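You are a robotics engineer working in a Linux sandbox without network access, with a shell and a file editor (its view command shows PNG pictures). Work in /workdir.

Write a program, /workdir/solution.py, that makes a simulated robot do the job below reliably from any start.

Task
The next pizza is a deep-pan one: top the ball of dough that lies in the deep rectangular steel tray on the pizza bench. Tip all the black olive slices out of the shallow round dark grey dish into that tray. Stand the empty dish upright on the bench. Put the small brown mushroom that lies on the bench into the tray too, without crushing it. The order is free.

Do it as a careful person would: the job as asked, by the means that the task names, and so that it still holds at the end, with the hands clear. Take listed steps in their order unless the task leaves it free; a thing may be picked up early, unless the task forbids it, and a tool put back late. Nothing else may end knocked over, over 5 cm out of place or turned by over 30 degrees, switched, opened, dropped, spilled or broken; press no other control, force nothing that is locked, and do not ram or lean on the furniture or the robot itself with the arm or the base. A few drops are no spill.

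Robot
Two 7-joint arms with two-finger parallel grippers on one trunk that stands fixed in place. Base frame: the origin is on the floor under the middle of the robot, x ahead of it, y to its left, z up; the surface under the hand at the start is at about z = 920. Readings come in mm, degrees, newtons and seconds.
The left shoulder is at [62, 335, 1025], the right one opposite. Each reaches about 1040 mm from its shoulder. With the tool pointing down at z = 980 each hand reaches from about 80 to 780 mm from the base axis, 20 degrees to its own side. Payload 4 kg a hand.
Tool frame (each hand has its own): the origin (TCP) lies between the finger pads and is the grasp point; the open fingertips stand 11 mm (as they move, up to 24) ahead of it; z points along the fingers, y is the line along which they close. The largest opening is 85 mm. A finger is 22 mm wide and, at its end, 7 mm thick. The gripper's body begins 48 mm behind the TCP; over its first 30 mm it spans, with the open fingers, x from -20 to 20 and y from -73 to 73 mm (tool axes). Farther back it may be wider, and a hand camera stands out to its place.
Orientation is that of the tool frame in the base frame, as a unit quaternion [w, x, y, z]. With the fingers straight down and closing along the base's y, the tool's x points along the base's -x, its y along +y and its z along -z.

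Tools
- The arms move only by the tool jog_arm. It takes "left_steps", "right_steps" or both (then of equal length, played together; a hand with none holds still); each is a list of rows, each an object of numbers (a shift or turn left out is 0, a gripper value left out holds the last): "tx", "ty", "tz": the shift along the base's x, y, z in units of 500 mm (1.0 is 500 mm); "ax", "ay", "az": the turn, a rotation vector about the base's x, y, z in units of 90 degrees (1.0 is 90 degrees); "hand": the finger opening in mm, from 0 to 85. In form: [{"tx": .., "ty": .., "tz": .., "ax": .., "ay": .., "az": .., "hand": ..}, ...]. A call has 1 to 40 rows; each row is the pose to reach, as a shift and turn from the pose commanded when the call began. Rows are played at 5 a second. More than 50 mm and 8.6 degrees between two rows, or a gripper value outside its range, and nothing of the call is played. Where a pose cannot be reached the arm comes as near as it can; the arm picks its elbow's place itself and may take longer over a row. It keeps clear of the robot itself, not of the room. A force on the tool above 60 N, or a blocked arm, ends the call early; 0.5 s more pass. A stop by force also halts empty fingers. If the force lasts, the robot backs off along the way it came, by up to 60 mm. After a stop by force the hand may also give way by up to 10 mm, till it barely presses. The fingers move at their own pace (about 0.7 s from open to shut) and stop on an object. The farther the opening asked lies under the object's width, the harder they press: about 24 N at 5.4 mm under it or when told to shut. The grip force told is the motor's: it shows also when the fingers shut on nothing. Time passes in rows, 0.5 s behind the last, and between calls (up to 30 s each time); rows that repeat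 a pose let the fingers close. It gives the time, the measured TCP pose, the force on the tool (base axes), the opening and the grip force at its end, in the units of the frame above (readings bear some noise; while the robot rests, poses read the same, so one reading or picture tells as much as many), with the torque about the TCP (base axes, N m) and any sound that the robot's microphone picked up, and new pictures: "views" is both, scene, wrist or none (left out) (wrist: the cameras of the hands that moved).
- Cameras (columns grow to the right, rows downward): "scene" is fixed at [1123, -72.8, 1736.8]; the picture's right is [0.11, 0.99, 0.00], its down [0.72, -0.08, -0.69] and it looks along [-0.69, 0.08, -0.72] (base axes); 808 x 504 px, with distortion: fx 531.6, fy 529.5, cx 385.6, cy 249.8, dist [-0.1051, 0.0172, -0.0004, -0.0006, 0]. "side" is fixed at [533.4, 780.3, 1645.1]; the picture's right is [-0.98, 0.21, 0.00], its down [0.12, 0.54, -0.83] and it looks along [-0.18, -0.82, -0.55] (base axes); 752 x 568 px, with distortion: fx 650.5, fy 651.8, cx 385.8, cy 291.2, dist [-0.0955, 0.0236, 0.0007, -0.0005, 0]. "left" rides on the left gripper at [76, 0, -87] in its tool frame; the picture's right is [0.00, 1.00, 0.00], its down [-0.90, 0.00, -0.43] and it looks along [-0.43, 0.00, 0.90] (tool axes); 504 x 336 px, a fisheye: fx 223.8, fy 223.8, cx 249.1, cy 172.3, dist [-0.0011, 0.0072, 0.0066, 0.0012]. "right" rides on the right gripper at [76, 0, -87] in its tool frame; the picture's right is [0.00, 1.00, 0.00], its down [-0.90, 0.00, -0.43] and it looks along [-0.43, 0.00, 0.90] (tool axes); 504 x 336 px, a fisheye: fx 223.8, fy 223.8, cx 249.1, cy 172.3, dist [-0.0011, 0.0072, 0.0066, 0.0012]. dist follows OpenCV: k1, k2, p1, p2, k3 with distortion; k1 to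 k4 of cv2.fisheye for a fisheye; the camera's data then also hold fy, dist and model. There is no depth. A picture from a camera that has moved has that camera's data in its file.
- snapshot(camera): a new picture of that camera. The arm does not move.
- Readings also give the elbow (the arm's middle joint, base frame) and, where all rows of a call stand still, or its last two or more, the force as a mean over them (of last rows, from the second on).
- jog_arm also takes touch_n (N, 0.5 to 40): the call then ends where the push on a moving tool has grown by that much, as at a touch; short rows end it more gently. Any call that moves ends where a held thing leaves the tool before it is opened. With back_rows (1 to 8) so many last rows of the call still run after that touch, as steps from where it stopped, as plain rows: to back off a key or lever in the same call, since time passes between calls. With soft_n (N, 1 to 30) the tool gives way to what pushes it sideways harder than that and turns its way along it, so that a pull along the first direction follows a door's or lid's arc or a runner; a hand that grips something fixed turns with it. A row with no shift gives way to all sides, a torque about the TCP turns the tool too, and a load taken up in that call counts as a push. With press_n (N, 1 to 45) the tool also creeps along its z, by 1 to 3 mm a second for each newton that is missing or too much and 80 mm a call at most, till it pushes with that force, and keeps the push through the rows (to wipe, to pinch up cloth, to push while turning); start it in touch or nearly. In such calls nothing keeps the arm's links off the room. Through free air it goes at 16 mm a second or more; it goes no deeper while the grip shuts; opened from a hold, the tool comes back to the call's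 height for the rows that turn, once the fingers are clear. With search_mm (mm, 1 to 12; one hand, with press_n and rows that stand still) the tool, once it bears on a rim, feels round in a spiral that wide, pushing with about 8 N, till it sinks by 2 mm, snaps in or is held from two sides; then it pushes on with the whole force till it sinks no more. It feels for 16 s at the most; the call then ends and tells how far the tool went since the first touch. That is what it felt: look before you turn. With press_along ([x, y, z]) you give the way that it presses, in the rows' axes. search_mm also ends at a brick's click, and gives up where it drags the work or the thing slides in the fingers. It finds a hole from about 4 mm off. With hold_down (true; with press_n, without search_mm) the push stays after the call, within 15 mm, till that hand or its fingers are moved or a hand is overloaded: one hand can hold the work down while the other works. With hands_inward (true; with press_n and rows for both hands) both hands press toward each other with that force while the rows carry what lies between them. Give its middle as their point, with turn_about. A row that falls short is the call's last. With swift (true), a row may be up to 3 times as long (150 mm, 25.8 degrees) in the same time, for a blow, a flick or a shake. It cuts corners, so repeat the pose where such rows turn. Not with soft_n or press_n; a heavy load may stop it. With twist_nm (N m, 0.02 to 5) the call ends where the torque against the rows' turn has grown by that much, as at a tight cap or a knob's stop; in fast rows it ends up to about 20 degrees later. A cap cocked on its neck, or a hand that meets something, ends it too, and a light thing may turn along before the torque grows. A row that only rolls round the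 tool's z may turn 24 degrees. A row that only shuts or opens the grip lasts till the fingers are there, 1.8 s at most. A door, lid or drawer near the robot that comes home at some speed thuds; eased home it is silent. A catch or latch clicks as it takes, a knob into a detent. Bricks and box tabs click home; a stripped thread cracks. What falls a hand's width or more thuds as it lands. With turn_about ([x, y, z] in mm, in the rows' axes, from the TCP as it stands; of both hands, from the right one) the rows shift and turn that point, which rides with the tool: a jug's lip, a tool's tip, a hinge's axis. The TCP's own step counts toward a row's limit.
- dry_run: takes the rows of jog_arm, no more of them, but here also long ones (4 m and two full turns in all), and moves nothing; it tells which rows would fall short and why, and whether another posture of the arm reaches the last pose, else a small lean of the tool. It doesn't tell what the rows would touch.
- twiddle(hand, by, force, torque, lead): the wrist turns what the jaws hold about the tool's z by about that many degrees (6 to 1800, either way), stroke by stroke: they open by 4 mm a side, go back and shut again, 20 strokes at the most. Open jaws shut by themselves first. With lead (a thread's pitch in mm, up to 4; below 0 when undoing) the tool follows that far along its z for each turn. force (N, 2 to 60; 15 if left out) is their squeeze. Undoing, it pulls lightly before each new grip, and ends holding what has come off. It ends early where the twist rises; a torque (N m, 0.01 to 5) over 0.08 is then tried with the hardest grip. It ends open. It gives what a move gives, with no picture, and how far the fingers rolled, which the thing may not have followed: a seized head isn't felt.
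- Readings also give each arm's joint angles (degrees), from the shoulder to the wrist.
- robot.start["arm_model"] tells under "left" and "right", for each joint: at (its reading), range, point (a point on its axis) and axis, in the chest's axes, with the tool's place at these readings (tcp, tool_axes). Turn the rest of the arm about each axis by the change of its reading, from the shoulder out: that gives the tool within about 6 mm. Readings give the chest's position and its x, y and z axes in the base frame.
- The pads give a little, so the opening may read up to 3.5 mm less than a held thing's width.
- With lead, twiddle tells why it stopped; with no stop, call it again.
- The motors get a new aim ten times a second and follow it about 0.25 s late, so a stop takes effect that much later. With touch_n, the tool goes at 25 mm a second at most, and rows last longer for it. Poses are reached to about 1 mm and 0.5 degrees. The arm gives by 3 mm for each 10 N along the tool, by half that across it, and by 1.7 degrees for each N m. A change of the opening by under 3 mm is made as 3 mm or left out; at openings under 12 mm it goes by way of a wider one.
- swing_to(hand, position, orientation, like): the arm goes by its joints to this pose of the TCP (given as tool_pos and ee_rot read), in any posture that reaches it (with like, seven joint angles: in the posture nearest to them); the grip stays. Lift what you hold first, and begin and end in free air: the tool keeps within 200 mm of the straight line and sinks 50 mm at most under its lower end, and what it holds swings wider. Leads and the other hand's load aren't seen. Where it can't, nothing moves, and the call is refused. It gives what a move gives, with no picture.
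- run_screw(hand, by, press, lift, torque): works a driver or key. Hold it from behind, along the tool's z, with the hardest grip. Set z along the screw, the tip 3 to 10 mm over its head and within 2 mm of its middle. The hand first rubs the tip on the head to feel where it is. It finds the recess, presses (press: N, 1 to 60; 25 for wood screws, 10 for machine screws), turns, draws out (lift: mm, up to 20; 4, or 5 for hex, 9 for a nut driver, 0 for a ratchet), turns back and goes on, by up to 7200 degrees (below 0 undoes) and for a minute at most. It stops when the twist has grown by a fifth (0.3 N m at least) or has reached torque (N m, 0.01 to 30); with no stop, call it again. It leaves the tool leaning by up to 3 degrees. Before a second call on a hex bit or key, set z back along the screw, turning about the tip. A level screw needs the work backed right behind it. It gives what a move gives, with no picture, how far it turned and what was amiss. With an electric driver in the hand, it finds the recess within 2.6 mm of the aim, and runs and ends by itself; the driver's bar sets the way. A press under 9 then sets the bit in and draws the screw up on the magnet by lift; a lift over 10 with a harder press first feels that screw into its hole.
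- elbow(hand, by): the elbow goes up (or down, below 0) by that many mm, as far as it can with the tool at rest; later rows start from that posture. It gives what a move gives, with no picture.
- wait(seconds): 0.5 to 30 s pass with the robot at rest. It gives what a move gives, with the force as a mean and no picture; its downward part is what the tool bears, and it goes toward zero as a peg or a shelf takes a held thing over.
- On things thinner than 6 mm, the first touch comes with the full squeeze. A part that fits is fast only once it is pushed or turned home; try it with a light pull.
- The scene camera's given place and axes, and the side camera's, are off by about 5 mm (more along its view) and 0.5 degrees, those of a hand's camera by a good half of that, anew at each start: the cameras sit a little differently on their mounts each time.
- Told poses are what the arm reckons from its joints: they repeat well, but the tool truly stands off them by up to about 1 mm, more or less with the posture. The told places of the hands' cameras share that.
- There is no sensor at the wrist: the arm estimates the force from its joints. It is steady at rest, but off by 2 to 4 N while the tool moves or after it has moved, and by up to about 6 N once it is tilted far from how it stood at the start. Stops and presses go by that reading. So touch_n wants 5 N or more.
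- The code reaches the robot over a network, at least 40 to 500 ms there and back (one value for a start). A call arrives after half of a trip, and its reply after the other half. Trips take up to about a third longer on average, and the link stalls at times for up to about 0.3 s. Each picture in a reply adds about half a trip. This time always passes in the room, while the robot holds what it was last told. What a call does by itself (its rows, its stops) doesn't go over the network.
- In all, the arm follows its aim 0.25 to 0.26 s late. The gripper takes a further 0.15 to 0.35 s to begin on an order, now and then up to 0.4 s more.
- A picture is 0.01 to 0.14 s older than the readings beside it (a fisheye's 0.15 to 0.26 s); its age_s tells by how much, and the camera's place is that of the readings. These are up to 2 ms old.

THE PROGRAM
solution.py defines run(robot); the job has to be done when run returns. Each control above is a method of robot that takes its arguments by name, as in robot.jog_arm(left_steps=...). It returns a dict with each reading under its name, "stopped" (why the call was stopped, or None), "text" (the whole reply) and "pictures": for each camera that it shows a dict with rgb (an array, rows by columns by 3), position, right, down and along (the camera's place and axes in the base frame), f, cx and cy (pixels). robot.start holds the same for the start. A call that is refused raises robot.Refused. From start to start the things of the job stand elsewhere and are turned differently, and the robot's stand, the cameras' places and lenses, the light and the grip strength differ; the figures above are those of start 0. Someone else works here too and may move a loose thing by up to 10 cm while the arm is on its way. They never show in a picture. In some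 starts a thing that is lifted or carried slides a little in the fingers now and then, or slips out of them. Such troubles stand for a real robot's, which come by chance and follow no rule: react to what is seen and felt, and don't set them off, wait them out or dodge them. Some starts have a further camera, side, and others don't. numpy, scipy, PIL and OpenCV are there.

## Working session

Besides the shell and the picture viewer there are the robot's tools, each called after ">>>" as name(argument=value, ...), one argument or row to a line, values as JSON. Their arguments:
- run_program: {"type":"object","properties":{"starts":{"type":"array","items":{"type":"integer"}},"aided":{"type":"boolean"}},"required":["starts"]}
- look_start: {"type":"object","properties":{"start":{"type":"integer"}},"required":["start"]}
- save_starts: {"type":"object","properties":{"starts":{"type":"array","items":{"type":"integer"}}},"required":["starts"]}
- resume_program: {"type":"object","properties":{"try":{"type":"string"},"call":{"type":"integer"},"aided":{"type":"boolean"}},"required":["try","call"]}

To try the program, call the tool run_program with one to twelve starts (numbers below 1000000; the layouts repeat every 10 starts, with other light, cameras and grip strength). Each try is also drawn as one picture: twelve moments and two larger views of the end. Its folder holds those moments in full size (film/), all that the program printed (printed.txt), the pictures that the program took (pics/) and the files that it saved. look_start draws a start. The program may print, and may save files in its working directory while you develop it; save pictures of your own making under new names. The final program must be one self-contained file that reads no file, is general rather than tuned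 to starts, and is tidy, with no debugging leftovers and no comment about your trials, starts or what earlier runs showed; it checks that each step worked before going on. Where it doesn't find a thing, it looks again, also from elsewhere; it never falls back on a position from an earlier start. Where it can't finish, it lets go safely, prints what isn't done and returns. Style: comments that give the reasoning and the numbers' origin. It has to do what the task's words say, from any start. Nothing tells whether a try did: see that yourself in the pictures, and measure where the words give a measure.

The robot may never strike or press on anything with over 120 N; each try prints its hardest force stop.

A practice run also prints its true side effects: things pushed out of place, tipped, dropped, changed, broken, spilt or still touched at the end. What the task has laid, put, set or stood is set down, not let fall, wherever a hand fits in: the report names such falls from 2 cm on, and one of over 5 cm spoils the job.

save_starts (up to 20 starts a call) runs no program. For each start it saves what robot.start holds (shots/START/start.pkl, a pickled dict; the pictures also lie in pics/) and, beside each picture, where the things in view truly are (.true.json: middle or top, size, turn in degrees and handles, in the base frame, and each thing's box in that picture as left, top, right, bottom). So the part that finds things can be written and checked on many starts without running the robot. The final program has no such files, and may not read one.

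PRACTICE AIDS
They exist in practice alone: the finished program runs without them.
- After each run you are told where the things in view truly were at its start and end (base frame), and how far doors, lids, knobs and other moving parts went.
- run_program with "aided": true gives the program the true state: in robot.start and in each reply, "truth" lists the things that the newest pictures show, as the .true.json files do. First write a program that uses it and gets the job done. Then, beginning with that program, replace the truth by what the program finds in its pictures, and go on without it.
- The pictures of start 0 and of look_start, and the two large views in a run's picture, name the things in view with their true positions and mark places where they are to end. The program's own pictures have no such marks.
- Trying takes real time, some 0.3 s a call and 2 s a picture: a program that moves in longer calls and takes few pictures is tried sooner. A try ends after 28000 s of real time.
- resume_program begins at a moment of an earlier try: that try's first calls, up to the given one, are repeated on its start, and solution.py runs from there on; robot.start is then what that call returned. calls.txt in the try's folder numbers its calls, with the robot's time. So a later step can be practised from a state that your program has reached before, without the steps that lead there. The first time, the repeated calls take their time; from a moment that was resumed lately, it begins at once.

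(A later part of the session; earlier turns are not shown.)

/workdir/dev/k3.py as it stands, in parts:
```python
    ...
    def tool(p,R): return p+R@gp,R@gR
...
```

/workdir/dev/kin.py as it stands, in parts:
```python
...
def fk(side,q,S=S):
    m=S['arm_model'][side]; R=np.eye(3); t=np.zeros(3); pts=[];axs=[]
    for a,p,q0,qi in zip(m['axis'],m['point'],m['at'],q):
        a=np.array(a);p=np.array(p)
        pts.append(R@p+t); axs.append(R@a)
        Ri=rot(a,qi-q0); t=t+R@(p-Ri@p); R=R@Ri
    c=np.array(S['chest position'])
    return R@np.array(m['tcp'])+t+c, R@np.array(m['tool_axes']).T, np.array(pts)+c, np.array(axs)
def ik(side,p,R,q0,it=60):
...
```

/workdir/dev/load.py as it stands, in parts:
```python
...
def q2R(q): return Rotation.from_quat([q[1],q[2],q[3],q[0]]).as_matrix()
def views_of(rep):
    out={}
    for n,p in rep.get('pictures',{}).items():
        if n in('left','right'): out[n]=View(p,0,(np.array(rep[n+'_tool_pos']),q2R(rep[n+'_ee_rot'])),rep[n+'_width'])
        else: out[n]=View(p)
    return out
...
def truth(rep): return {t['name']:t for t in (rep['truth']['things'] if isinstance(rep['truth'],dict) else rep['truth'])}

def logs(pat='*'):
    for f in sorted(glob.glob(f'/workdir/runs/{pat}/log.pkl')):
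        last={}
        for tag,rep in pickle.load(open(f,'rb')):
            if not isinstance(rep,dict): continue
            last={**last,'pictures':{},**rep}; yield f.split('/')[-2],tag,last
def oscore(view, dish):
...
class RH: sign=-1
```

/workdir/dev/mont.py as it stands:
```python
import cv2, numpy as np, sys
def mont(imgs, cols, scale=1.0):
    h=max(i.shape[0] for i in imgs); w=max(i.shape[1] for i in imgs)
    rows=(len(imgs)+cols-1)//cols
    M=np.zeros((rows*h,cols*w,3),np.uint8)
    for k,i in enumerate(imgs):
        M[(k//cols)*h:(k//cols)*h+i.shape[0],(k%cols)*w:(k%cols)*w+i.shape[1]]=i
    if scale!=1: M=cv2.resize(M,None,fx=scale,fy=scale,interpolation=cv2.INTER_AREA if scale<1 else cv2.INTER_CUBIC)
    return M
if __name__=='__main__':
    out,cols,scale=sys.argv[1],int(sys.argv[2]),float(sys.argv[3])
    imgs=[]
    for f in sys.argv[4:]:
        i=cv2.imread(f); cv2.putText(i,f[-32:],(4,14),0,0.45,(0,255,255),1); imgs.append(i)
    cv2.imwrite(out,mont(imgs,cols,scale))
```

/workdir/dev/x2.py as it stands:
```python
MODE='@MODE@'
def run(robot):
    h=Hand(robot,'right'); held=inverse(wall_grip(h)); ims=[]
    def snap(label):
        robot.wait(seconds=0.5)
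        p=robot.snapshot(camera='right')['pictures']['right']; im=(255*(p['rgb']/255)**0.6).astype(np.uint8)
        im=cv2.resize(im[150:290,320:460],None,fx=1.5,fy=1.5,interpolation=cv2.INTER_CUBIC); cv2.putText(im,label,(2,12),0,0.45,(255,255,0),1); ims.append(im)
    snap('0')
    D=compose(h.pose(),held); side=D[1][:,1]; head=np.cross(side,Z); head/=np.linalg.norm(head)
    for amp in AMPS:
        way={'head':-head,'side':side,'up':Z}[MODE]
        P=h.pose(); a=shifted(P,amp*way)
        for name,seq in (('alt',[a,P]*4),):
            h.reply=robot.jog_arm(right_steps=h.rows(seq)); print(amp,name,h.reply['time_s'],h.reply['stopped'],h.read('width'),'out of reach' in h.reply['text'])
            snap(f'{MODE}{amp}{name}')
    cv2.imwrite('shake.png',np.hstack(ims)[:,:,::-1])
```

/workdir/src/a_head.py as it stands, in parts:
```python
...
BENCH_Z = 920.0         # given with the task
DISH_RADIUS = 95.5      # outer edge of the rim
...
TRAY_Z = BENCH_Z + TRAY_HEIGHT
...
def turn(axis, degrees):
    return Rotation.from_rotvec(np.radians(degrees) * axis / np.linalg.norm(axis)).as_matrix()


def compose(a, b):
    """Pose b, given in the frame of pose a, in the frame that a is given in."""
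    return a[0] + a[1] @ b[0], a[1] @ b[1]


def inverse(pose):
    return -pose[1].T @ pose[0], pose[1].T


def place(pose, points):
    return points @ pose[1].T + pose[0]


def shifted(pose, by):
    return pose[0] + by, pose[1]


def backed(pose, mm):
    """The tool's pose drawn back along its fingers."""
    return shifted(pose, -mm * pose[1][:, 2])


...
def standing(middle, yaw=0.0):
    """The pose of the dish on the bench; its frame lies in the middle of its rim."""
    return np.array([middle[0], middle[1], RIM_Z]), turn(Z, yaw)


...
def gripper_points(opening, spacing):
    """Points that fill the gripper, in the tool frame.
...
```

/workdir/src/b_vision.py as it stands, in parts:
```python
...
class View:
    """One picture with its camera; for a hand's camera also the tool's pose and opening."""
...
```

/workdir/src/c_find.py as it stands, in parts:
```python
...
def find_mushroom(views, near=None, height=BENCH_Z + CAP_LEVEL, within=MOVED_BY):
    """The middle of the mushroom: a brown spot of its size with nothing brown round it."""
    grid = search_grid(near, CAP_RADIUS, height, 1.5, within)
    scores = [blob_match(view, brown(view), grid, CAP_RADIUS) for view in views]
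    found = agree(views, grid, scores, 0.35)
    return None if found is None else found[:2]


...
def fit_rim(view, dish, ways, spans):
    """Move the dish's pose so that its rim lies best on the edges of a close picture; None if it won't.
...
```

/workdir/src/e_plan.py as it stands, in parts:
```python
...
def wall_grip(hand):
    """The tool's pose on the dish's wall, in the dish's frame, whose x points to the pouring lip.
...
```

>>> resume_program(
  try="013_start8",
  call=83,
  aided=true,
)

```text
start 8: the program ran to its end; ended at 113 s after 20 calls; force stops 0; side effects: olive dish tipped; olive dish is still touched; picture: runs/019_start8/film.png
truly, at the start (base frame, mm): stoneware dish middle [400.0, -113.0, 943.0], turned 90.0 degrees; dough tray middle [660.0, -30.0, 970.0], turned 90.0 degrees; pizza bench top [677.0, -360.0, 920.0], turned 90.0 degrees; mushroom middle [434.0, 214.0, 942.0], turned -161.0 degrees
truly, at the end (base frame, mm): stoneware dish middle [655.0, -44.0, 1105.0], turned 19.0 degrees; dough tray middle [660.0, -30.0, 970.0], turned 90.0 degrees; pizza bench top [677.0, -360.0, 920.0], turned 90.0 degrees; mushroom middle [621.0, 25.0, 946.0], turned -72.0 degrees; dough ball middle [690.0, -30.0, 944.0]; sauce ladle middle [365.0, 460.0, 950.0], turned 98.0 degrees; serving spoon middle [455.0, 450.0, 931.0], turned 93.0 degrees; kitchen scale tare button middle [549.0, 420.0, 939.0], slid to -0.0 (shut 0.0, open 2.0); pizza middle [568.0, -398.0, 923.0]; baking paper middle [565.0, -403.0, 924.0], its own corners [[732.0, -565.0, 971.0], [733.0, -246.0, 970.0], [388.0, -228.0, 920.0], [388.0, -576.0, 921.0]], 100% lying open; kitchen scale middle [635.0, 475.0, 929.0], turned -90.0 degrees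; sponge middle [970.0, -100.0, 936.0]; steel bowl middle [910.0, -350.0, 964.0], turned 90.0 degrees
truly, parts that move: kitchen scale tare button slides from 0 (shut) to 2 (open) mm: -0 at the start, -0 to -0 on the way, -0 at the end; top bench unit drawer slides from 0 (shut) to 475 (open) mm: 0 at the start, 0 to 0 on the way, 0 at the end
15 alt 94.1 None 5.1 False
22 alt 97.6 None 5.1 False
30 alt 101.0 None 4.8 False
38 alt 104.4 None 4.8 False
46 alt 108.1 None 4.8 False
46 alt 111.5 None 4.8 False
```

>>> resume_program(
  try="013_start7",
  call=167,
  aided=true,
)

```text
start 7: the program ran to its end; ended at 214 s after 20 calls; force stops 0; side effects: olive dish tipped; olive dish is still touched; picture: runs/020_start7/film.png
truly, at the start (base frame, mm): stoneware dish middle [354.0, 25.0, 943.0], turned -173.0 degrees; dough tray middle [610.0, 20.0, 970.0], turned 90.0 degrees; pizza bench top [627.0, -310.0, 920.0], turned 90.0 degrees; mushroom middle [278.0, 220.0, 942.0], turned 56.0 degrees; pizza middle [518.0, -348.0, 923.0]; baking paper middle [515.0, -353.0, 924.0], its own corners [[682.0, -515.0, 971.0], [683.0, -197.0, 970.0], [338.0, -178.0, 920.0], [338.0, -526.0, 921.0]], 100% lying open
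truly, at the end (base frame, mm): stoneware dish middle [589.0, -3.0, 1097.0], turned -119.0 degrees; dough tray middle [610.0, 20.0, 970.0], turned 90.0 degrees; pizza bench top [627.0, -310.0, 920.0], turned 90.0 degrees; mushroom middle [584.0, -57.0, 943.0], turned -169.0 degrees; dough ball middle [640.0, 20.0, 944.0]; sauce ladle middle [315.0, 510.0, 950.0], turned 98.0 degrees; kitchen scale tare button middle [499.0, 470.0, 939.0], slid to -0.0 (shut 0.0, open 2.0); serving spoon middle [405.0, 500.0, 931.0], turned 93.0 degrees; pizza middle [518.0, -348.0, 923.0]; baking paper middle [515.0, -353.0, 924.0], its own corners [[682.0, -515.0, 971.0], [683.0, -197.0, 970.0], [338.0, -178.0, 920.0], [338.0, -526.0, 921.0]], 100% lying open; kitchen scale middle [585.0, 525.0, 929.0], turned -90.0 degrees; sponge middle [920.0, -50.0, 936.0]; steel bowl middle [860.0, -300.0, 964.0], turned 90.0 degrees
truly, parts that move: kitchen scale tare button slides from 0 (shut) to 2 (open) mm: -0 at the start, -0 to -0 on the way, -0 at the end; top bench unit drawer slides from 0 (shut) to 475 (open) mm: 0 at the start, 0 to 0 on the way, 0 at the end
15 alt 195.8 None 6.5 False
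22 alt 199.3 None 6.5 False
30 alt 202.7 None 5.9 False
38 alt 206.2 None 5.9 False
46 alt 209.7 None 5.9 False
46 alt 213.2 None 5.9 False
```

```bash
cd /workdir; x(){ (cat src/*.py; echo "AMPS=$2"; sed "s/@MODE@/$1/" dev/x2.py) > solution.py; }; x up "(15,22,30,38,46,46)"
```

```text
(no output)
```

>>> resume_program(
  try="013_start8",
  call=83,
  aided=true,
)

```text
start 8: the program ran to its end; ended at 113 s after 20 calls; force stops 0; side effects: olive dish tipped; olive dish is still touched; picture: runs/021_start8/film.png
truly, at the start (base frame, mm): stoneware dish middle [400.0, -113.0, 943.0], turned 90.0 degrees; dough tray middle [660.0, -30.0, 970.0], turned 90.0 degrees; pizza bench top [677.0, -360.0, 920.0], turned 90.0 degrees; mushroom middle [434.0, 214.0, 942.0], turned -161.0 degrees
truly, at the end (base frame, mm): stoneware dish middle [656.0, -44.0, 1106.0], turned 15.0 degrees; dough tray middle [660.0, -30.0, 970.0], turned 90.0 degrees; pizza bench top [677.0, -360.0, 920.0], turned 90.0 degrees; mushroom middle [621.0, 25.0, 946.0], turned -72.0 degrees; dough ball middle [690.0, -30.0, 944.0]; sauce ladle middle [365.0, 460.0, 950.0], turned 98.0 degrees; serving spoon middle [455.0, 450.0, 931.0], turned 93.0 degrees; kitchen scale tare button middle [549.0, 420.0, 939.0], slid to -0.0 (shut 0.0, open 2.0); pizza middle [568.0, -398.0, 923.0]; baking paper middle [565.0, -403.0, 924.0], its own corners [[732.0, -565.0, 971.0], [733.0, -246.0, 970.0], [388.0, -228.0, 920.0], [388.0, -576.0, 921.0]], 100% lying open; kitchen scale middle [635.0, 475.0, 929.0], turned -90.0 degrees; sponge middle [970.0, -100.0, 936.0]; steel bowl middle [910.0, -350.0, 964.0], turned 90.0 degrees
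truly, parts that move: kitchen scale tare button slides from 0 (shut) to 2 (open) mm: -0 at the start, -0 to -0 on the way, -0 at the end
15 alt 94.1 None 5.1 False
22 alt 97.6 None 5.1 False
30 alt 101.1 None 5.1 False
38 alt 104.6 None 5.1 False
46 alt 108.1 None 4.8 False
46 alt 111.4 None 4.8 False
```

>>> resume_program(
  try="013_start7",
  call=167,
  aided=true,
)

```text
start 7: the program ran to its end; ended at 214 s after 20 calls; force stops 0; side effects: olive dish tipped; olive dish is still touched; picture: runs/022_start7/film.png
truly, at the start (base frame, mm): stoneware dish middle [354.0, 25.0, 943.0], turned -173.0 degrees; dough tray middle [610.0, 20.0, 970.0], turned 90.0 degrees; pizza bench top [627.0, -310.0, 920.0], turned 90.0 degrees; mushroom middle [278.0, 220.0, 942.0], turned 56.0 degrees; pizza middle [518.0, -348.0, 923.0]; baking paper middle [515.0, -353.0, 924.0], its own corners [[682.0, -515.0, 971.0], [683.0, -197.0, 970.0], [338.0, -178.0, 920.0], [338.0, -526.0, 921.0]], 100% lying open
truly, at the end (base frame, mm): stoneware dish middle [594.0, 1.0, 1101.0], turned -122.0 degrees; dough tray middle [610.0, 20.0, 970.0], turned 90.0 degrees; pizza bench top [627.0, -310.0, 920.0], turned 90.0 degrees; mushroom middle [584.0, -57.0, 943.0], turned -169.0 degrees; dough ball middle [640.0, 20.0, 944.0]; sauce ladle middle [315.0, 510.0, 950.0], turned 98.0 degrees; kitchen scale tare button middle [499.0, 470.0, 939.0], slid to -0.0 (shut 0.0, open 2.0); serving spoon middle [405.0, 500.0, 931.0], turned 93.0 degrees; pizza middle [518.0, -348.0, 923.0]; baking paper middle [515.0, -353.0, 924.0], its own corners [[682.0, -515.0, 971.0], [683.0, -197.0, 970.0], [338.0, -178.0, 920.0], [338.0, -526.0, 921.0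]], 100% lying open; kitchen scale middle [585.0, 525.0, 929.0], turned -90.0 degrees; sponge middle [920.0, -50.0, 936.0]; steel bowl middle [860.0, -300.0, 964.0], turned 90.0 degrees
truly, parts that move: kitchen scale tare button slides from 0 (shut) to 2 (open) mm: -0 at the start, -0 to -0 on the way, -0 at the end
15 alt 195.8 None 6.5 False
22 alt 199.2 None 6.8 False
30 alt 202.6 None 6.5 False
38 alt 206.1 None 6.5 False
46 alt 209.6 None 5.9 False
46 alt 213.1 None 5.9 False
```

```bash
cd /workdir; python3 -c "
import cv2,numpy as np,glob
cv2.imwrite('v/a.png',np.vstack([cv2.imread(f) for f in sorted(glob.glob('runs/*/shake.png'))[-4:]]))"
```

```text
(no output)
```

View /workdir/v/a.png

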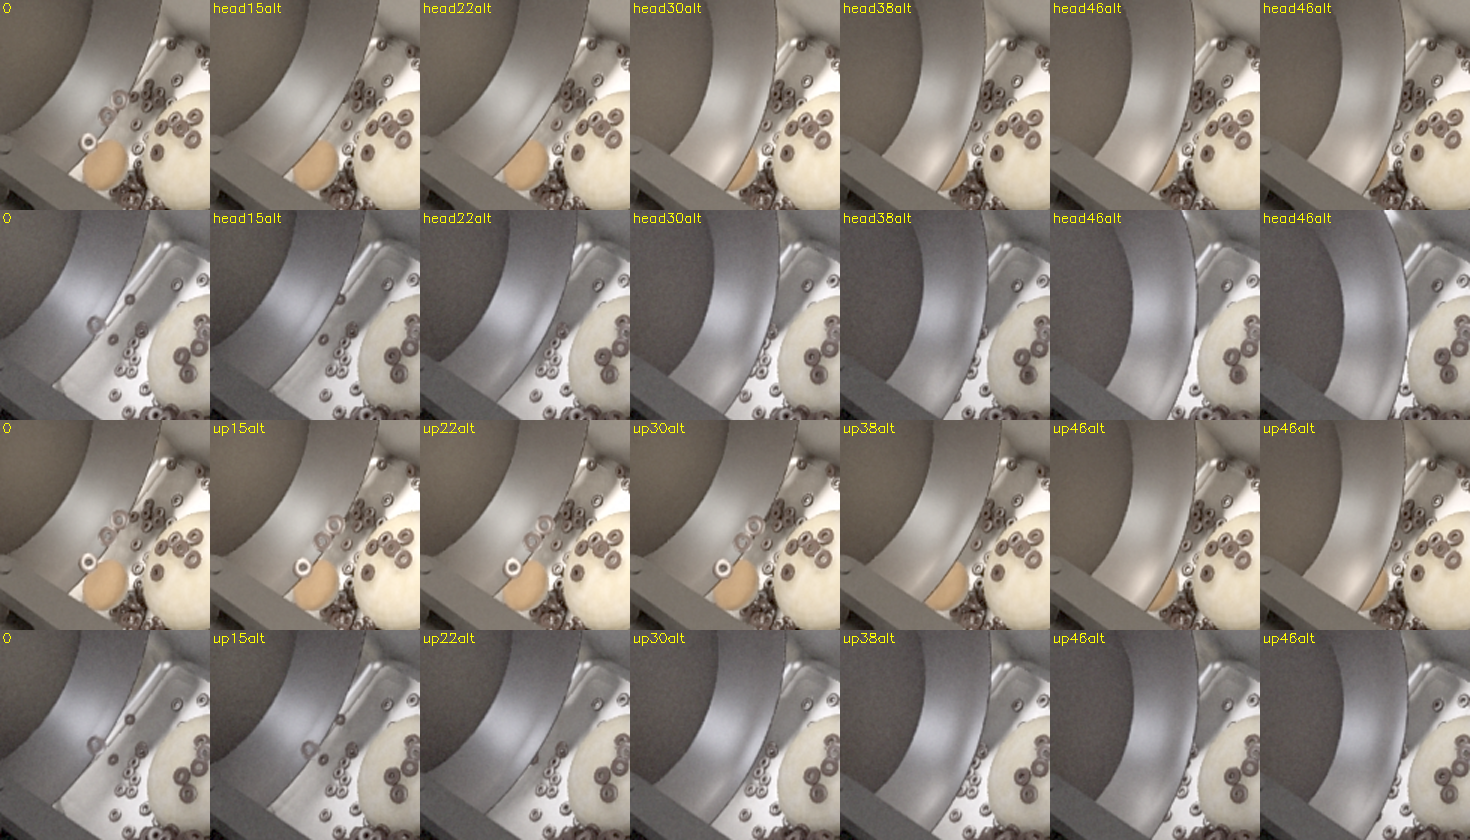

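```bash
cd /workdir/dev; cat > t13.py <<'E'
from load import *
for run_,tag,r in logs(sys.argv[1]):
    if r.get('call') in('jog_arm','swing_to') and ('right_steps' in r['kw'] or r['kw'].get('hand')=='right') and 'grip' not in tag:
        print(run_[-6:],r['time_s'],tag[-28:],np.round(r['right_tool_pos']),np.round(r['right_joint angles']),np.round(r['right_elbow']))
E
python3 t13.py 013_start1; python3 t13.py 013_start9; cat > t18.py <<'E'
from load import *
for run_,tag,r in logs('01[23]*'):
    if r.get('call')=='snapshot' and 'pour/measure_dish' in tag:
        t=truth(r).get('stoneware dish'); 
        if t and t['tilt']>100: print(run_,r['time_s'],t['tilt'],r['right_finger_force'],r['right_width'])
E
python3 t18.py
```

```text
start1 7.6 mushroom/close_in/park/swing [ 340. -371. 1200.] [  5.  -4.  12.  82.   1. 102. 150.] [  32. -338. 1445.]
start1 58.8 move_dish/close_in/move [ 238. -115. 1105.] [-12. -34. -49. 112.  -8.  67.  54.] [-173. -290. 1373.]
start1 60.1 move_dish/close_in/move [ 235. -110. 1061.] [-13. -34. -54. 119. -10.  60.  52.] [-173. -284. 1372.]
start1 61.3 move_dish/close_in/move [ 233. -110. 1025.] [-16. -34. -59. 124. -12.  53.  51.] [-176. -272. 1368.]
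start1 62.3 move_dish/close_in/move [ 235. -110.  996.] [-18. -34. -64. 128. -13.  47.  50.] [-172. -262. 1370.]
start1 64.3 move_dish/take_wall/move [ 249. -109.  971.] [-25. -32. -70. 131. -14.  40.  51.] [-150. -245. 1380.]
start1 69.7 move_dish/take_wall/move [ 258. -109.  955.] [-30. -31. -76. 133. -14.  36.  51.] [-136. -230. 1384.]
start1 74.0 move_dish/pour/carry/move [ 258. -109. 1086.] [-16. -31. -54. 114.  -8.  62.  54.] [-153. -276. 1384.]
start1 78.1 _dish/pour/tip_to/carry/move [ 433.   42. 1130.] [ -96.  -26. -112.   75.  -30.   77.   67.] [  64. -139. 1400.]
start1 81.4 _dish/pour/tip_to/carry/move [ 492.   44. 1169.] [-128.  -30. -122.   66.  -62.   94.   59.] [ 179. -151. 1387.]
start1 87.5 _dish/pour/tip_to/carry/move [ 553.  -45. 1189.] [-159.  -36. -136.   84.  -95.  111.   67.] [ 291. -224. 1360.]
start1 90.1 _dish/pour/tip_to/carry/move [ 568. -100. 1169.] [-175.  -44. -154.   94. -102.  117.   75.] [ 349. -289. 1328.]
start1 91.1 stand_dish/tip_to/carry/move [ 568. -101. 1174.] [-175.  -43. -154.   94. -102.  117.   75.] [ 347. -289. 1330.]
start9 7.7 lose_in/park/swing/rise/move [ 374. -336. 1140.] [-108.  -18.  -80.   88.  -18.   95. -153.] [  91. -199. 1424.]
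start9 24.0 mushroom/close_in/park/swing [ 340. -370. 1200.] [-12.  -3.  -3.  82.  -0. 102. 151.] [  34. -330. 1445.]
start9 107.1 move_dish/close_in/move [ 336.  -17. 1106.] [-50. -19. -94.  97.   3.  62.  41.] [ -42. -229. 1421.]
start9 109.1 move_dish/close_in/move [ 342.  -12. 1060.] [-55. -22. -99. 102.  -1.  54.  42.] [ -44. -203. 1413.]
start9 111.1 move_dish/close_in/move [ 342.  -13. 1025.] [ -58.  -24. -101.  107.   -3.   48.   43.] [ -44. -188. 1407.]
start9 112.8 move_dish/close_in/move [342. -10. 996.] [ -61.  -26. -104.  110.   -6.   43.   44.] [ -44. -170. 1400.]
start9 115.7 move_dish/take_wall/move [356. -12. 971.] [ -67.  -28. -109.  112.   -8.   38.   46.] [ -32. -149. 1394.]
start9 123.2 move_dish/take_wall/move [364. -12. 955.] [ -70.  -29. -111.  114.  -10.   35.   48.] [ -26. -136. 1388.]
start9 128.8 move_dish/pour/carry/move [ 364.  -12. 1086.] [ -60.  -20. -101.   97.   -1.   58.   46.] [ -27. -203. 1417.]
start9 135.2 _dish/pour/tip_to/carry/move [ 538.  143. 1129.] [-122.  -44. -129.   37.  -38.   89.   58.] [ 200.  -71. 1326.]
start9 140.6 _dish/pour/tip_to/carry/move [ 599.  144. 1166.] [-146.  -48. -143.   26.  -65.   95.   38.] [ 314. -142. 1303.]
start9 148.7 _dish/pour/tip_to/carry/move [ 665.   37. 1186.] [-162.  -50. -147.   62. -108.   99.   54.] [ 361. -214. 1295.]
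start9 151.0 _dish/pour/tip_to/carry/move [ 676.   -4. 1166.] [-166.  -55. -151.   72. -122.  108.   60.] [ 392. -226. 1262.]
start9 157.1 stand_dish/tip_to/carry/move [ 545.  144. 1146.] [-124.  -49. -107.   30.  -65.  100.   57.] [ 229.  -57. 1297.]
start9 158.3 stand_dish/tip_to/carry/move [ 539.  143. 1140.] [-119.  -48. -106.   34.  -59.   97.   61.] [ 205.  -46. 1300.]
start9 162.3 e_dish/stand_dish/carry/move [ 365.  -10. 1085.] [-56. -34. -78. 101. -27.  58.  71.] [ -81. -139. 1372.]
start9 164.8 e_dish/stand_dish/carry/move [ 366.  -10. 1012.] [-60. -36. -87. 109. -30.  48.  71.] [ -76. -113. 1359.]
start9 166.7 e_dish/stand_dish/carry/move [366. -11. 973.] [-64. -35. -96. 113. -29.  40.  68.] [ -61. -112. 1364.]
start9 169.9 e_dish/stand_dish/carry/move [364. -10. 960.] [-65. -36. -98. 113. -28.  39.  66.] [ -58. -107. 1362.]
start9 173.9 move_dish/move [ 339.  -11. 1004.] [-56. -34. -90. 110. -23.  46.  62.] [ -87. -136. 1368.]
start9 175.8 move_dish/rise/move [ 339.  -11. 1120.] [-50. -30. -79.  95. -16.  65.  60.] [ -86. -171. 1386.]
start9 179.9 dish_is_empty/move [ 438.  -54. 1120.] [-110.  -35. -105.   65.  -35.  103.   56.] [ 133.  -92. 1365.]
start9 181.9 park/swing/rise/move [ 436.  -54. 1140.] [-111.  -35. -104.   61.  -35.  106.   55.] [ 135.  -97. 1368.]
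start9 187.8 park/swing [ 340. -370. 1200.] [ -7.  -3.   2.  82.   0. 102. 150.] [  35. -332. 1445.]
012_start0 93.7 123 23.3 5.6
013_start1 90.1 123 41.7 4.8
013_start2 107.8 124 39.2 4.4
013_start3 167.3 124 30.7 4.7
013_start4 104.2 117 28.1 4.8
013_start5 110.7 120 20.7 4.5
013_start6 94.0 120 19.9 5.6
013_start7 128.5 112 23.2 4.9
013_start7 192.4 124 24.9 5.9
013_start7 257.4 123 25.0 5.9
013_start7 323.2 124 24.4 6.5
013_start8 90.6 122 21.1 4.8
013_start8 158.6 121 21.1 5.1
013_start9 151.0 121 32.2 4.0
```

```bash
cd /workdir/dev; cat > k4.py <<'E'
import kin
from load import *
def tipped2(tray,tilt,H,lift=0):
    heading = turn(Z, -np.interp(tilt, (20, 60, 120), H))
    lip = np.r_[tray[:2], TRAY_Z + lift+np.interp(tilt, (20, 45, 65), (64, 26, 8))] - 25 * heading[:, 0]
    axes = heading @ turn(Y, tilt)
    return lip - DISH_RADIUS * axes[:, 0], axes
g=wall_grip(RH)
def go(q,way):
    p,R,_,_=kin.fk('right',q); worst=0; Q=[]
    for p1,R1 in way:
        rv=Rotation.from_matrix(R1@R.T).as_rotvec(); n=max(1,int(max(np.linalg.norm(p1-p)/25,np.degrees(np.linalg.norm(rv))/6)))
        for i in range(1,n+1):
            q,ep,er=kin.ik('right',p+(p1-p)*i/n,Rotation.from_rotvec(rv*i/n).as_matrix()@R,q,20); worst=max(worst,ep+er)
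        p,R=p1,R1; Q.append(q)
    return Q,worst
for D,T in (((350,-113),(610,-30)),((450,-13),(710,70)),((354,25),(610,20))):
  for H in ((40,60,75),(40,65,90),(45,75,100)):
    for fam,q0 in (('A',[-12,-34,-49,112,-8,67,54]),('B',[150,34,120,112,-8,67,54])):
        G=compose(standing(D,-40),g)
        way=[shifted(G,130*Z),G,shifted(G,130*Z)]+[compose(tipped2(T,t,H),g) for t in (20,45,65,90,110,125,135)]
        Q,w=go(np.array(q0,float),way)
        pts=place(way[-1],gripper_points(6,8))
        print(D,H,fam,'err',round(w,1),'grasp',Q[1].round(),'t45',Q[4].round(),'125',Q[-2].round(),'135',Q[-1].round(),'wrist',backed(way[-1],310)[0].round(),'low',pts[:,2].min().round())
E
python3 k4.py
```

```text
(350, -113) (40, 60, 75) A err 55.3 grasp [-30. -30. -75. 133. -13.  35.  50.] t45 [-122.  -29. -123.   65.  -52.   91.   60.] 125 [-173.  -42. -152.   97. -104.  114.   75.] 135 [-173.  -44. -155.  101. -111.  114.   75.] wrist [ 554. -414. 1040.] low 1037.0
(350, -113) (40, 60, 75) B err 0.2 grasp [155.  33. 112. 136. -17.  36.  57.] t45 [ 64.  28.  61.  68. -52.  90.  59.] 125 [   4.   43.   21.   95. -103.  114.   77.] 135 [  -4.   50.   10.   96. -103.  116.   80.] wrist [ 554. -414. 1040.] low 1037.0
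(350, -113) (40, 65, 90) A err 37.4 grasp [-30. -30. -75. 133. -13.  35.  50.] t45 [-121.  -30. -122.   65.  -52.   90.   57.] 125 [-164.  -39. -142.  114. -114.  116.   83.] 135 [-164.  -40. -146.  118. -120.  116.   83.] wrist [ 457. -387. 1040.] low 1037.0
(350, -113) (40, 65, 90) B err 0.2 grasp [155.  33. 112. 136. -17.  36.  57.] t45 [ 65.  29.  62.  67. -52.  89.  56.] 125 [  20.   39.   40.  116. -116.  115.   83.] 135 [   5.   44.   19.  116. -114.  117.   93.] wrist [ 457. -387. 1040.] low 1037.0
(350, -113) (45, 75, 100) A err 38.2 grasp [-30. -30. -75. 133. -13.  35.  50.] t45 [-118.  -31. -120.   63.  -52.   86.   47.] 125 [-156.  -35. -138.  125. -122.  111.   87.] 135 [-156.  -35. -143.  129. -128.  111.   87.] wrist [ 397. -355. 1040.] low 1037.0
(350, -113) (45, 75, 100) B err 0.2 grasp [155.  33. 112. 136. -17.  36.  57.] t45 [ 67.  30.  63.  66. -52.  85.  47.] 125 [  29.   35.   44.  127. -124.  110.   88.] 135 [   5.   40.   13.  128. -122.  112.  103.] wrist [ 397. -355. 1040.] low 1037.0
(450, -13) (40, 60, 75) A err 0.1 grasp [ -67.  -32. -105.  114.  -18.   36.   56.] t45 [-143.  -51. -138.   15.  -60.  101.   36.] 125 [-173.  -53. -166.   72. -110.  100.   64.] 135 [-173.  -59. -165.   73. -119.  109.   65.] wrist [ 654. -314. 1040.] low 1037.0
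(450, -13) (40, 60, 75) B err 0.1 grasp [119.  34.  81. 117. -22.  37.  59.] t45 [ 40.  51.  48.  17. -65. 101.  36.] 125 [  11.   53.   18.   72. -113.  101.   64.] 135 [   8.   58.   13.   73. -118.  106.   67.] wrist [ 654. -314. 1040.] low 1037.0
(450, -13) (40, 65, 90) A err 0.1 grasp [ -67.  -32. -105.  114.  -18.   36.   56.] t45 [-143.  -52. -138.   13.  -60.  101.   32.] 125 [-166.  -44. -162.   94. -121.   93.   78.] 135 [-169.  -50. -166.   96. -126.  103.   82.] wrist [ 557. -287. 1040.] low 1037.0
(450, -13) (40, 65, 90) B err 0.1 grasp [119.  34.  81. 117. -22.  37.  59.] t45 [ 40.  51.  48.  15. -65. 100.  31.] 125 [  19.   44.   22.   95. -124.   93.   77.] 135 [  16.   50.   17.   96. -129.  103.   81.] wrist [ 557. -287. 1040.] low 1037.0
(450, -13) (45, 75, 100) A err 0.7 grasp [ -67.  -32. -105.  114.  -18.   36.   56.] t45 [-145.  -55. -139.    3.  -58.  100.   19.] 125 [-159.  -39. -160.  105. -131.   87.   86.] 135 [-163.  -46. -164.  107. -137.  101.   90.] wrist [ 497. -255. 1040.] low 1037.0
(450, -13) (45, 75, 100) B err 0.6 grasp [119.  34.  81. 117. -22.  37.  59.] t45 [ 38.  55.  49.   3. -66. 100.  17.] 125 [  28.   39.   25.  106. -135.   88.   84.] 135 [  24.   47.   21.  108. -141.  102.   88.] wrist [ 497. -255. 1040.] low 1037.0
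(354, 25) (40, 60, 75) A err 34.3 grasp [-49. -40. -97. 112. -23.  46.  47.] t45 [-120.  -34. -121.   59.  -56.   92.   55.] 125 [-170.  -44. -154.   95. -107.  114.   75.] 135 [-170.  -46. -157.   99. -113.  114.   76.] wrist [ 554. -364. 1040.] low 1037.0
(354, 25) (40, 60, 75) B err 0.1 grasp [136.  42.  90. 115. -26.  47.  51.] t45 [ 66.  33.  63.  61. -57.  92.  54.] 125 [  15.   44.   29.   97. -110.  114.   75.] 135 [   4.   49.   12.   97. -108.  114.   81.] wrist [ 554. -364. 1040.] low 1037.0
(354, 25) (40, 65, 90) A err 36.6 grasp [-49. -40. -97. 112. -23.  46.  47.] t45 [-119.  -34. -121.   58.  -56.   91.   51.] 125 [-157.  -39. -142.  114. -119.  111.   82.] 135 [-157.  -40. -146.  118. -126.  111.   83.] wrist [ 457. -337. 1040.] low 1037.0
(354, 25) (40, 65, 90) B err 0.1 grasp [136.  42.  90. 115. -26.  47.  51.] t45 [ 67.  34.  64.  61. -57.  90.  51.] 125 [  28.   39.   41.  116. -122.  111.   82.] 135 [  13.   44.   20.  117. -121.  114.   93.] wrist [ 457. -337. 1040.] low 1037.0
(354, 25) (45, 75, 100) A err 34.4 grasp [-49. -40. -97. 112. -23.  46.  47.] t45 [-117.  -36. -119.   56.  -56.   88.   42.] 125 [-148.  -35. -138.  125. -129.  106.   86.] 135 [-148.  -35. -138.  127. -132.  106.   84.] wrist [ 397. -305. 1040.] low 1037.0
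(354, 25) (45, 75, 100) B err 0.1 grasp [136.  42.  90. 115. -26.  47.  51.] t45 [ 68.  36.  66.  59. -57.  88.  42.] 125 [  38.   35.   45.  127. -132.  106.   86.] 135 [  21.   41.   23.  128. -133.  115.   99.] wrist [ 397. -305. 1040.] low 1037.0
```

```bash
cd /workdir/dev; cat > t19.py <<'E'
from load import *
rows=[]
for run_,tag,r in logs(sys.argv[1]):
    if r.get('call')=='snapshot' and 'left' in r['pictures'] and tag.endswith('look/view'):
        v=views_of(r)['left']; t=truth(r).get('mushroom')
        if not t: continue
        c=np.array(t['centre']); line=f"{run_} z{v.tool[0][2]:5.0f} tilt{t['tilt']:3d} lean{np.degrees(np.arcsin(v.tool[1][2,0])):4.0f}"; e=[]
        for h in (27,31,35):
            f=find_mushroom([v],c[:2],height=BENCH_Z+h,within=40)
            d=(np.r_[f-c[:2],0]@v.tool[1])[:2] if f is not None else np.array([np.nan]*2); e+=list(d); line+=f" | {d[0]:+5.1f} {d[1]:+5.1f}"
        rows.append([v.tool[0][2],t['tilt']]+e)
        if v.tool[0][2]<1000: print(line)
R=np.array(rows)
for lo,hi in ((940,960),(970,1000),(1000,1030),(1030,1070),(1070,1200)):
    m=(R[:,0]>lo)&(R[:,0]<=hi)&(R[:,1]<10); print(lo,m.sum(),np.nanmean(R[m,2:],0).round(1),np.nanstd(R[m,2:],0).round(1))
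E
python3 t19.py '01[23]*'
```

```text
012_start0 z  987 tilt  0 lean   0 |  -1.2  +0.5 |  +1.2  +0.7 |  +3.3  +0.7
012_start0 z  952 tilt  0 lean   0 |  -3.5  +1.1 |  -0.2  +1.3 |  +4.0  +2.0
013_start1 z  987 tilt  0 lean  -0 |  -2.0  -0.4 |  +0.2  -0.5 |  +2.5  -0.0
013_start1 z  952 tilt  0 lean  -0 |  -2.4  +0.1 |  +0.4  +0.0 |  +3.7  -0.3
013_start2 z  988 tilt  0 lean  -0 |  -2.4  -3.5 |  +0.2  -4.1 |  +2.7  -3.9
013_start2 z  951 tilt  0 lean  -0 |  -1.5  -4.1 |  +1.6  -3.9 |  +4.3  -3.9
013_start3 z  986 tilt  0 lean -15 |  -5.6  -2.8 |  -1.5  -2.6 |  +2.3  -2.9
013_start3 z  952 tilt  0 lean -15 |  -0.9  -2.2 |  +1.6  -2.2 |  +2.5  -2.4
013_start3 z  986 tilt  0 lean -15 |  -6.0  -2.0 |  -2.5  -1.7 |  +1.3  -1.9
013_start3 z  952 tilt  0 lean -15 |  -0.5  -1.5 |  +2.3  -1.9 |  +3.1  -2.0
013_start3 z  988 tilt 48 lean   0 |  -1.0  -0.5 |  +1.9  -1.0 |  +3.8  -1.2
013_start3 z  952 tilt 48 lean   0 |  -3.2  -1.6 |  +0.5  -1.2 |  +3.9  -1.2
013_start4 z  987 tilt  0 lean  -0 |  -0.4  -3.5 |  +2.2  -3.4 |  +4.4  -3.4
013_start4 z  952 tilt  0 lean  -0 |  -0.4  -2.9 |  +2.2  -2.8 |  +5.1  -2.1
013_start5 z  987 tilt  0 lean   0 |  -3.7  +0.8 |  -1.1  +1.1 |  +0.9  +0.6
013_start5 z  952 tilt  0 lean  -0 |  -6.0  +0.7 |  -3.4  +0.9 |  +0.6  +0.8
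013_start6 z  986 tilt  0 lean -15 |  -3.0  -1.9 |  +0.6  -1.9 |  +4.5  -1.7
013_start6 z  952 tilt  0 lean -15 |  -4.4  -1.6 |  +0.2  -1.8 |  +5.1  -1.8
013_start7 z  987 tilt  0 lean   0 |  -2.2  -2.7 |  +0.5  -2.9 |  +2.7  -2.9
013_start7 z  952 tilt  0 lean  -0 |  -4.4  -2.0 |  -0.8  -2.2 |  +2.5  -2.3
013_start7 z  987 tilt 50 lean  -0 |  +2.1  -2.7 |  +5.2  -2.5 |  +7.5  -2.8
013_start7 z  951 tilt 50 lean  -0 |  +0.1  -2.8 |  +3.6  -2.8 |  +7.6  -2.5
013_start8 z  987 tilt  0 lean   0 |  -6.5  -2.1 |  -4.1  -2.1 |  -1.3  -2.2
013_start8 z  953 tilt  0 lean  -0 |  -8.6  -1.6 |  -4.8  -1.8 |  -1.9  -1.7
013_start9 z  985 tilt  0 lean  -0 |  +0.1  -3.4 |  +2.2  -3.0 |  +5.2  -3.3
013_start9 z  953 tilt  0 lean   0 |  -0.7  -3.2 |  +1.7  -3.1 |  +5.2  -3.3
940 11 [-3.  -1.6  0.1 -1.6  3.1 -1.6] [2.5 1.6 2.2 1.6 2.1 1.7]
970 11 [-3.  -1.9 -0.2 -1.9  2.6 -1.9] [2.1 1.5 1.9 1.6 1.8 1.6]
1000 11 [-2.1 -2.   0.3 -1.9  2.6 -2. ] [2.4 1.7 2.2 1.5 2.1 1.5]
1030 11 [-1.7 -2.   0.3 -1.9  2.2 -2. ] [2.3 1.5 2.2 1.6 2.1 1.6]
1070 11 [-1.1 -2.1  0.6 -2.2  2.1 -2. ] [2.3 1.6 2.2 1.7 2.2 1.7]
```

```bash
cd /workdir/dev; cat > t20.py <<'E'
from load import *
class H: pass
off=np.zeros(3); out={}
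for run_,tag,r in logs(sys.argv[1]):
    if r.get('call')!='snapshot' or not('take_wall' in tag or 'measure_dish' in tag): continue
    side=r['kw']['camera']; h=H(); h.sign=1 if side=='left' else -1
    tool=(np.array(r[side+'_tool_pos']),q2R(r[side+'_ee_rot'])); nominal=inverse(wall_grip(h)); t=truth(r)['stoneware dish']
    if 'take_wall' in tag:
        view=View(r['pictures'][side],0,tool,r[side+'_width'])
        seen=fit_rim(view,nominal,np.c_[view.axes@view.tool[1],np.zeros((3,3))],(10,10,18)); off=nominal[0]-seen[0]; held=nominal
        print('\n'+run_,'off',off.round(1),end=' '); continue
    view=View(r['pictures'][side],tool[1]@off,tool,r[side+'_width'])
    f=fit_rim(view,shifted(nominal,10*Z),np.array([[0,0,1,0,0,0],[0,0,0,0,0.5,0]]),(14,60)); held=f or held
    D=compose(tool,held); c=place(D,-22.5*Z); tilt=np.degrees(np.arccos(D[1][2,2]))
    piv=Rotation.from_matrix(held[1]@nominal[1].T).as_rotvec(degrees=True)[1]
    print(f"\n   {t['tilt']:3d}/{tilt:3.0f} {'ok' if f else 'NO'} piv{piv:+5.1f} dc{(c-t['centre']).round()} ol {oscore(view,D)[0].max():.2f}",end='')
E
python3 t20.py '01[23]*' > ../v/fit.txt; grep -c . ../v/fit.txt; pr -2 -t -w 150 ../v/fit.txt
```

```text
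118
									   013_start7 off [-2.9	 1.  -0.8]
012_start0 off [ 3.6 -3.   1.7]						   	1/  1 ok piv -0.3 dc[-2. -6. -0.] ol 0.91
     1/	 1 ok piv +0.8 dc[ 0.  4. -3.] ol 0.89				       19/ 19 ok piv -1.2 dc[-1. -5. -3.] ol 0.89
    19/ 18 ok piv -1.0 dc[-0.  2. -2.] ol 0.86				       55/ 55 ok piv -1.8 dc[-5. -3. -0.] ol 0.92
    56/ 55 ok piv -0.5 dc[2. 6. 2.] ol 0.89				      112/117 ok piv-16.5 dc[-8. -0.  2.] ol 0.25
   123/123 ok piv -3.0 dc[1. 1. 3.] ol 0.12				       17/ 19 ok piv-17.8 dc[-6. -7.  1.] ol 0.69
    21/ 17 ok piv -8.0 dc[-1. -1.  4.] ol 0.18				   	3/  1 ok piv-16.8 dc[-6. -6. -1.] ol 0.57
     4/	 0 ok piv -8.2 dc[-1. -1.  2.] ol 0.23				   	4/  1 ok piv-16.2 dc[-6. -5. -2.] ol 0.55
     4/	 2 ok piv -5.8 dc[ 3.  3. -5.] ol 0.14				   	4/  0 ok piv-16.5 dc[-6. -5. -0.] ol 0.60
     3/	 1 ok piv -4.8 dc[ 2.  4. -4.] ol 0.12				   013_start7 off [ 2.	-1.  -2.9]
013_start1 off [2.3 2.5 2.2]						   	0/  1 ok piv +0.2 dc[-2. -2. -2.] ol 0.69
     0/	 1 ok piv +0.0 dc[-2.  4. -1.] ol 0.93				       19/ 19 ok piv -0.3 dc[-2. -2.  1.] ol 0.57
    19/ 19 ok piv -0.3 dc[-0.  5. -4.] ol 0.92				       55/ 55 ok piv +0.2 dc[-3.  2. -0.] ol 0.52
    54/ 55 ok piv -0.3 dc[-0.  3.  4.] ol 0.92				      124/125 ok piv +0.2 dc[-2. -3.  2.] ol 0.41
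   123/124 ok piv +0.8 dc[2. 2. 5.] ol 0.37				       19/ 19 ok piv -0.5 dc[-2. -1. -0.] ol 0.64
013_start2 off [ 2.2  1.5 -0. ]						   	1/  0 ok piv -1.0 dc[-3. -1. -0.] ol 0.67
     0/	 1 ok piv -1.0 dc[ 0.  2. -5.] ol 0.91				   	1/  1 ok piv +0.0 dc[-3. -0.  1.] ol 0.64
    19/ 19 ok piv -0.5 dc[-2.  2. -2.] ol 0.89				   	0/  1 ok piv +0.2 dc[-3.  0. -1.] ol 0.69
    54/ 55 ok piv -0.5 dc[-2.  5. -1.] ol 0.89				   013_start7 off [ 3.1	 0.5 -0.7]
   124/125 ok piv +0.0 dc[2. 2. 2.] ol 0.31				   	0/  1 ok piv +0.0 dc[-3. -1. -1.] ol 0.65
    19/ 19 ok piv -0.7 dc[-1.  3. -3.] ol 0.26				       19/ 20 ok piv +0.5 dc[-2.  0. -3.] ol 0.50
     1/	 0 ok piv -1.2 dc[-1.  2. -4.] ol 0.44				       54/ 55 ok piv +0.2 dc[-3.  2.  0.] ol 0.46
     1/	 1 ok piv +0.0 dc[-2.  4. -1.] ol 0.46				      123/125 ok piv +0.5 dc[-1. -3.  3.] ol 0.41
     1/	 0 ok piv +0.2 dc[-1.  3. -2.] ol 0.42				       18/ 18 ok piv -1.2 dc[-3. -1. -0.] ol 0.66
013_start3 off [-1.2 -2.   4.9]						   	1/  0 ok piv -1.0 dc[-2. -0. -1.] ol 0.53
     1/	 1 ok piv -0.7 dc[-1. -0. -1.] ol 0.90				   	1/  0 ok piv -1.0 dc[-2. -1. -2.] ol 0.63
    20/ 20 ok piv +0.0 dc[-0.  2. -4.] ol 0.89				   	1/  0 ok piv -1.2 dc[-3. -1. -1.] ol 0.61
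    55/ 55 ok piv -0.3 dc[-2.  2. -0.] ol 0.90				   013_start7 off [ 3.1 -0.5 -1.8]
   124/126 ok piv +1.3 dc[1. 1. 4.] ol 0.14				   	1/  1 ok piv +0.2 dc[-1. -0. -3.] ol 0.64
    19/ 19 ok piv -0.5 dc[-2.  0. -1.] ol 0.07				       19/ 20 ok piv +1.0 dc[-2.  1. -2.] ol 0.54
     1/	 1 ok piv +0.2 dc[-0.  1. -3.] ol 0.22				       54/ 55 ok piv +1.0 dc[-2.  1.  1.] ol 0.48
     1/	 1 ok piv -0.7 dc[-1.  0. -2.] ol 0.21				      124/125 ok piv +0.8 dc[-1.  2.  3.] ol 0.28
     1/	 1 ok piv +0.2 dc[-0.  1. -3.] ol 0.21				       19/ 19 ok piv -0.7 dc[-2. -1. -0.] ol 0.10
013_start4 off [5.4 0.5 3.7]						   	0/  1 ok piv -0.3 dc[-0. -1. -3.] ol 0.19
     0/	 1 ok piv -1.0 dc[-0.  4. -4.] ol 0.92				   	1/  1 ok piv -0.7 dc[-1. -1. -3.] ol 0.16
    20/ 19 ok piv -2.5 dc[-4.  1.  4.] ol 0.89				   	1/  1 ok piv +0.0 dc[-3.  0. -1.] ol 0.15
    56/ 57 ok piv +0.8 dc[-1.  4.  5.] ol 0.91				   013_start8 off [1.  0.  3.8]
   117/122 ok piv -3.5 dc[4. 9. 9.] ol 0.18				   	1/  1 ok piv +0.0 dc[-1.  0. -3.] ol 0.92
    14/ 17 ok piv -9.8 dc[-2.  5. -4.] ol 0.24				       19/ 19 ok piv -0.3 dc[-2.  1. -4.] ol 0.92
     3/	 4 ok piv -5.5 dc[-2.  5. -6.] ol 0.50				       55/ 56 ok piv +0.5 dc[-3.  3. -3.] ol 0.92
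     4/	 0 ok piv -5.5 dc[-1.  6. -5.] ol 0.24				      122/124 ok piv -2.0 dc[-5.  4.  0.] ol 0.32
     5/	 0 ok piv -5.8 dc[-3.  5. -4.] ol 0.29				       20/ 20 ok piv -1.2 dc[-2.  2. -6.] ol 0.74
013_start5 off [ 0.5 -3.   2.4]						   	1/  1 ok piv -0.3 dc[-1.  1. -2.] ol 0.64
     0/	 1 ok piv +0.2 dc[-3. -3. -2.] ol 0.92				   	0/  0 ok piv +0.0 dc[-1.  1. -2.] ol 0.61
    19/ 20 ok piv +1.0 dc[-1. -1. -2.] ol 0.90				   	1/  0 ok piv -0.3 dc[-1.  1. -3.] ol 0.58
    52/ 54 ok piv -1.2 dc[-3. -1. -0.] ol 0.93				   013_start8 off [ 1.8 -2.   2. ]
   120/125 NO piv -1.2 dc[-4.  4.  5.] ol 0.25				   	1/  1 ok piv -0.5 dc[-0.  0. -3.] ol 0.64
    17/ 19 ok piv -2.8 dc[-4. -2. -1.] ol 0.10				       19/ 19 ok piv -0.7 dc[-2.  1. -5.] ol 0.52
     2/	 1 ok piv -1.8 dc[-1. -2. -4.] ol 0.15				       55/ 55 ok piv -0.5 dc[-4.  4. -4.] ol 0.73
     3/	 1 ok piv +0.2 dc[-1.  0. -7.] ol 0.15				      121/125 NO piv -0.5 dc[-3. 11.  4.] ol 0.17
     4/	 1 ok piv +1.0 dc[-0.  1. -8.] ol 0.16				   013_start9 off [-0.2 -1.   1.6]
013_start6 off [0.  1.5 1.1]						   	0/  1 ok piv -0.5 dc[-2.  0. -1.] ol 0.92
     1/	 1 ok piv -0.3 dc[-2. -5. -1.] ol 0.91				       18/ 18 ok piv -2.3 dc[-3. -1.  0.] ol 0.93
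    20/ 20 ok piv -0.3 dc[-1. -3. -5.] ol 0.91				       55/ 55 ok piv -1.5 dc[-2.  1.  2.] ol 0.94
    54/ 55 ok piv +0.0 dc[-4.  0. -3.] ol 0.90				      121/125 NO piv -1.5 dc[-2.  4.  5.] ol 0.15
   120/125 NO piv +0.0 dc[-3.  8.  6.] ol 0.15				       17/ 18 ok piv -4.0 dc[-5. -1.  3.] ol 0.14
    17/ 18 ok piv -4.0 dc[-0. -5. -5.] ol 0.07				   	5/  2 ok piv -2.5 dc[-7. -1.  2.] ol 0.28
     1/	 0 ok piv -4.5 dc[-0. -4. -4.] ol 0.11				   	4/  0 ok piv -2.0 dc[-6.  1.  1.] ol 0.25
     1/	 0 ok piv -4.3 dc[-3. -5. -0.] ol 0.13				   	4/  1 ok piv -1.2 dc[-4.  0. -0.] ol 0.26
     1/	 0 ok piv -4.0 dc[-2. -5. -0.] ol 0.12
```

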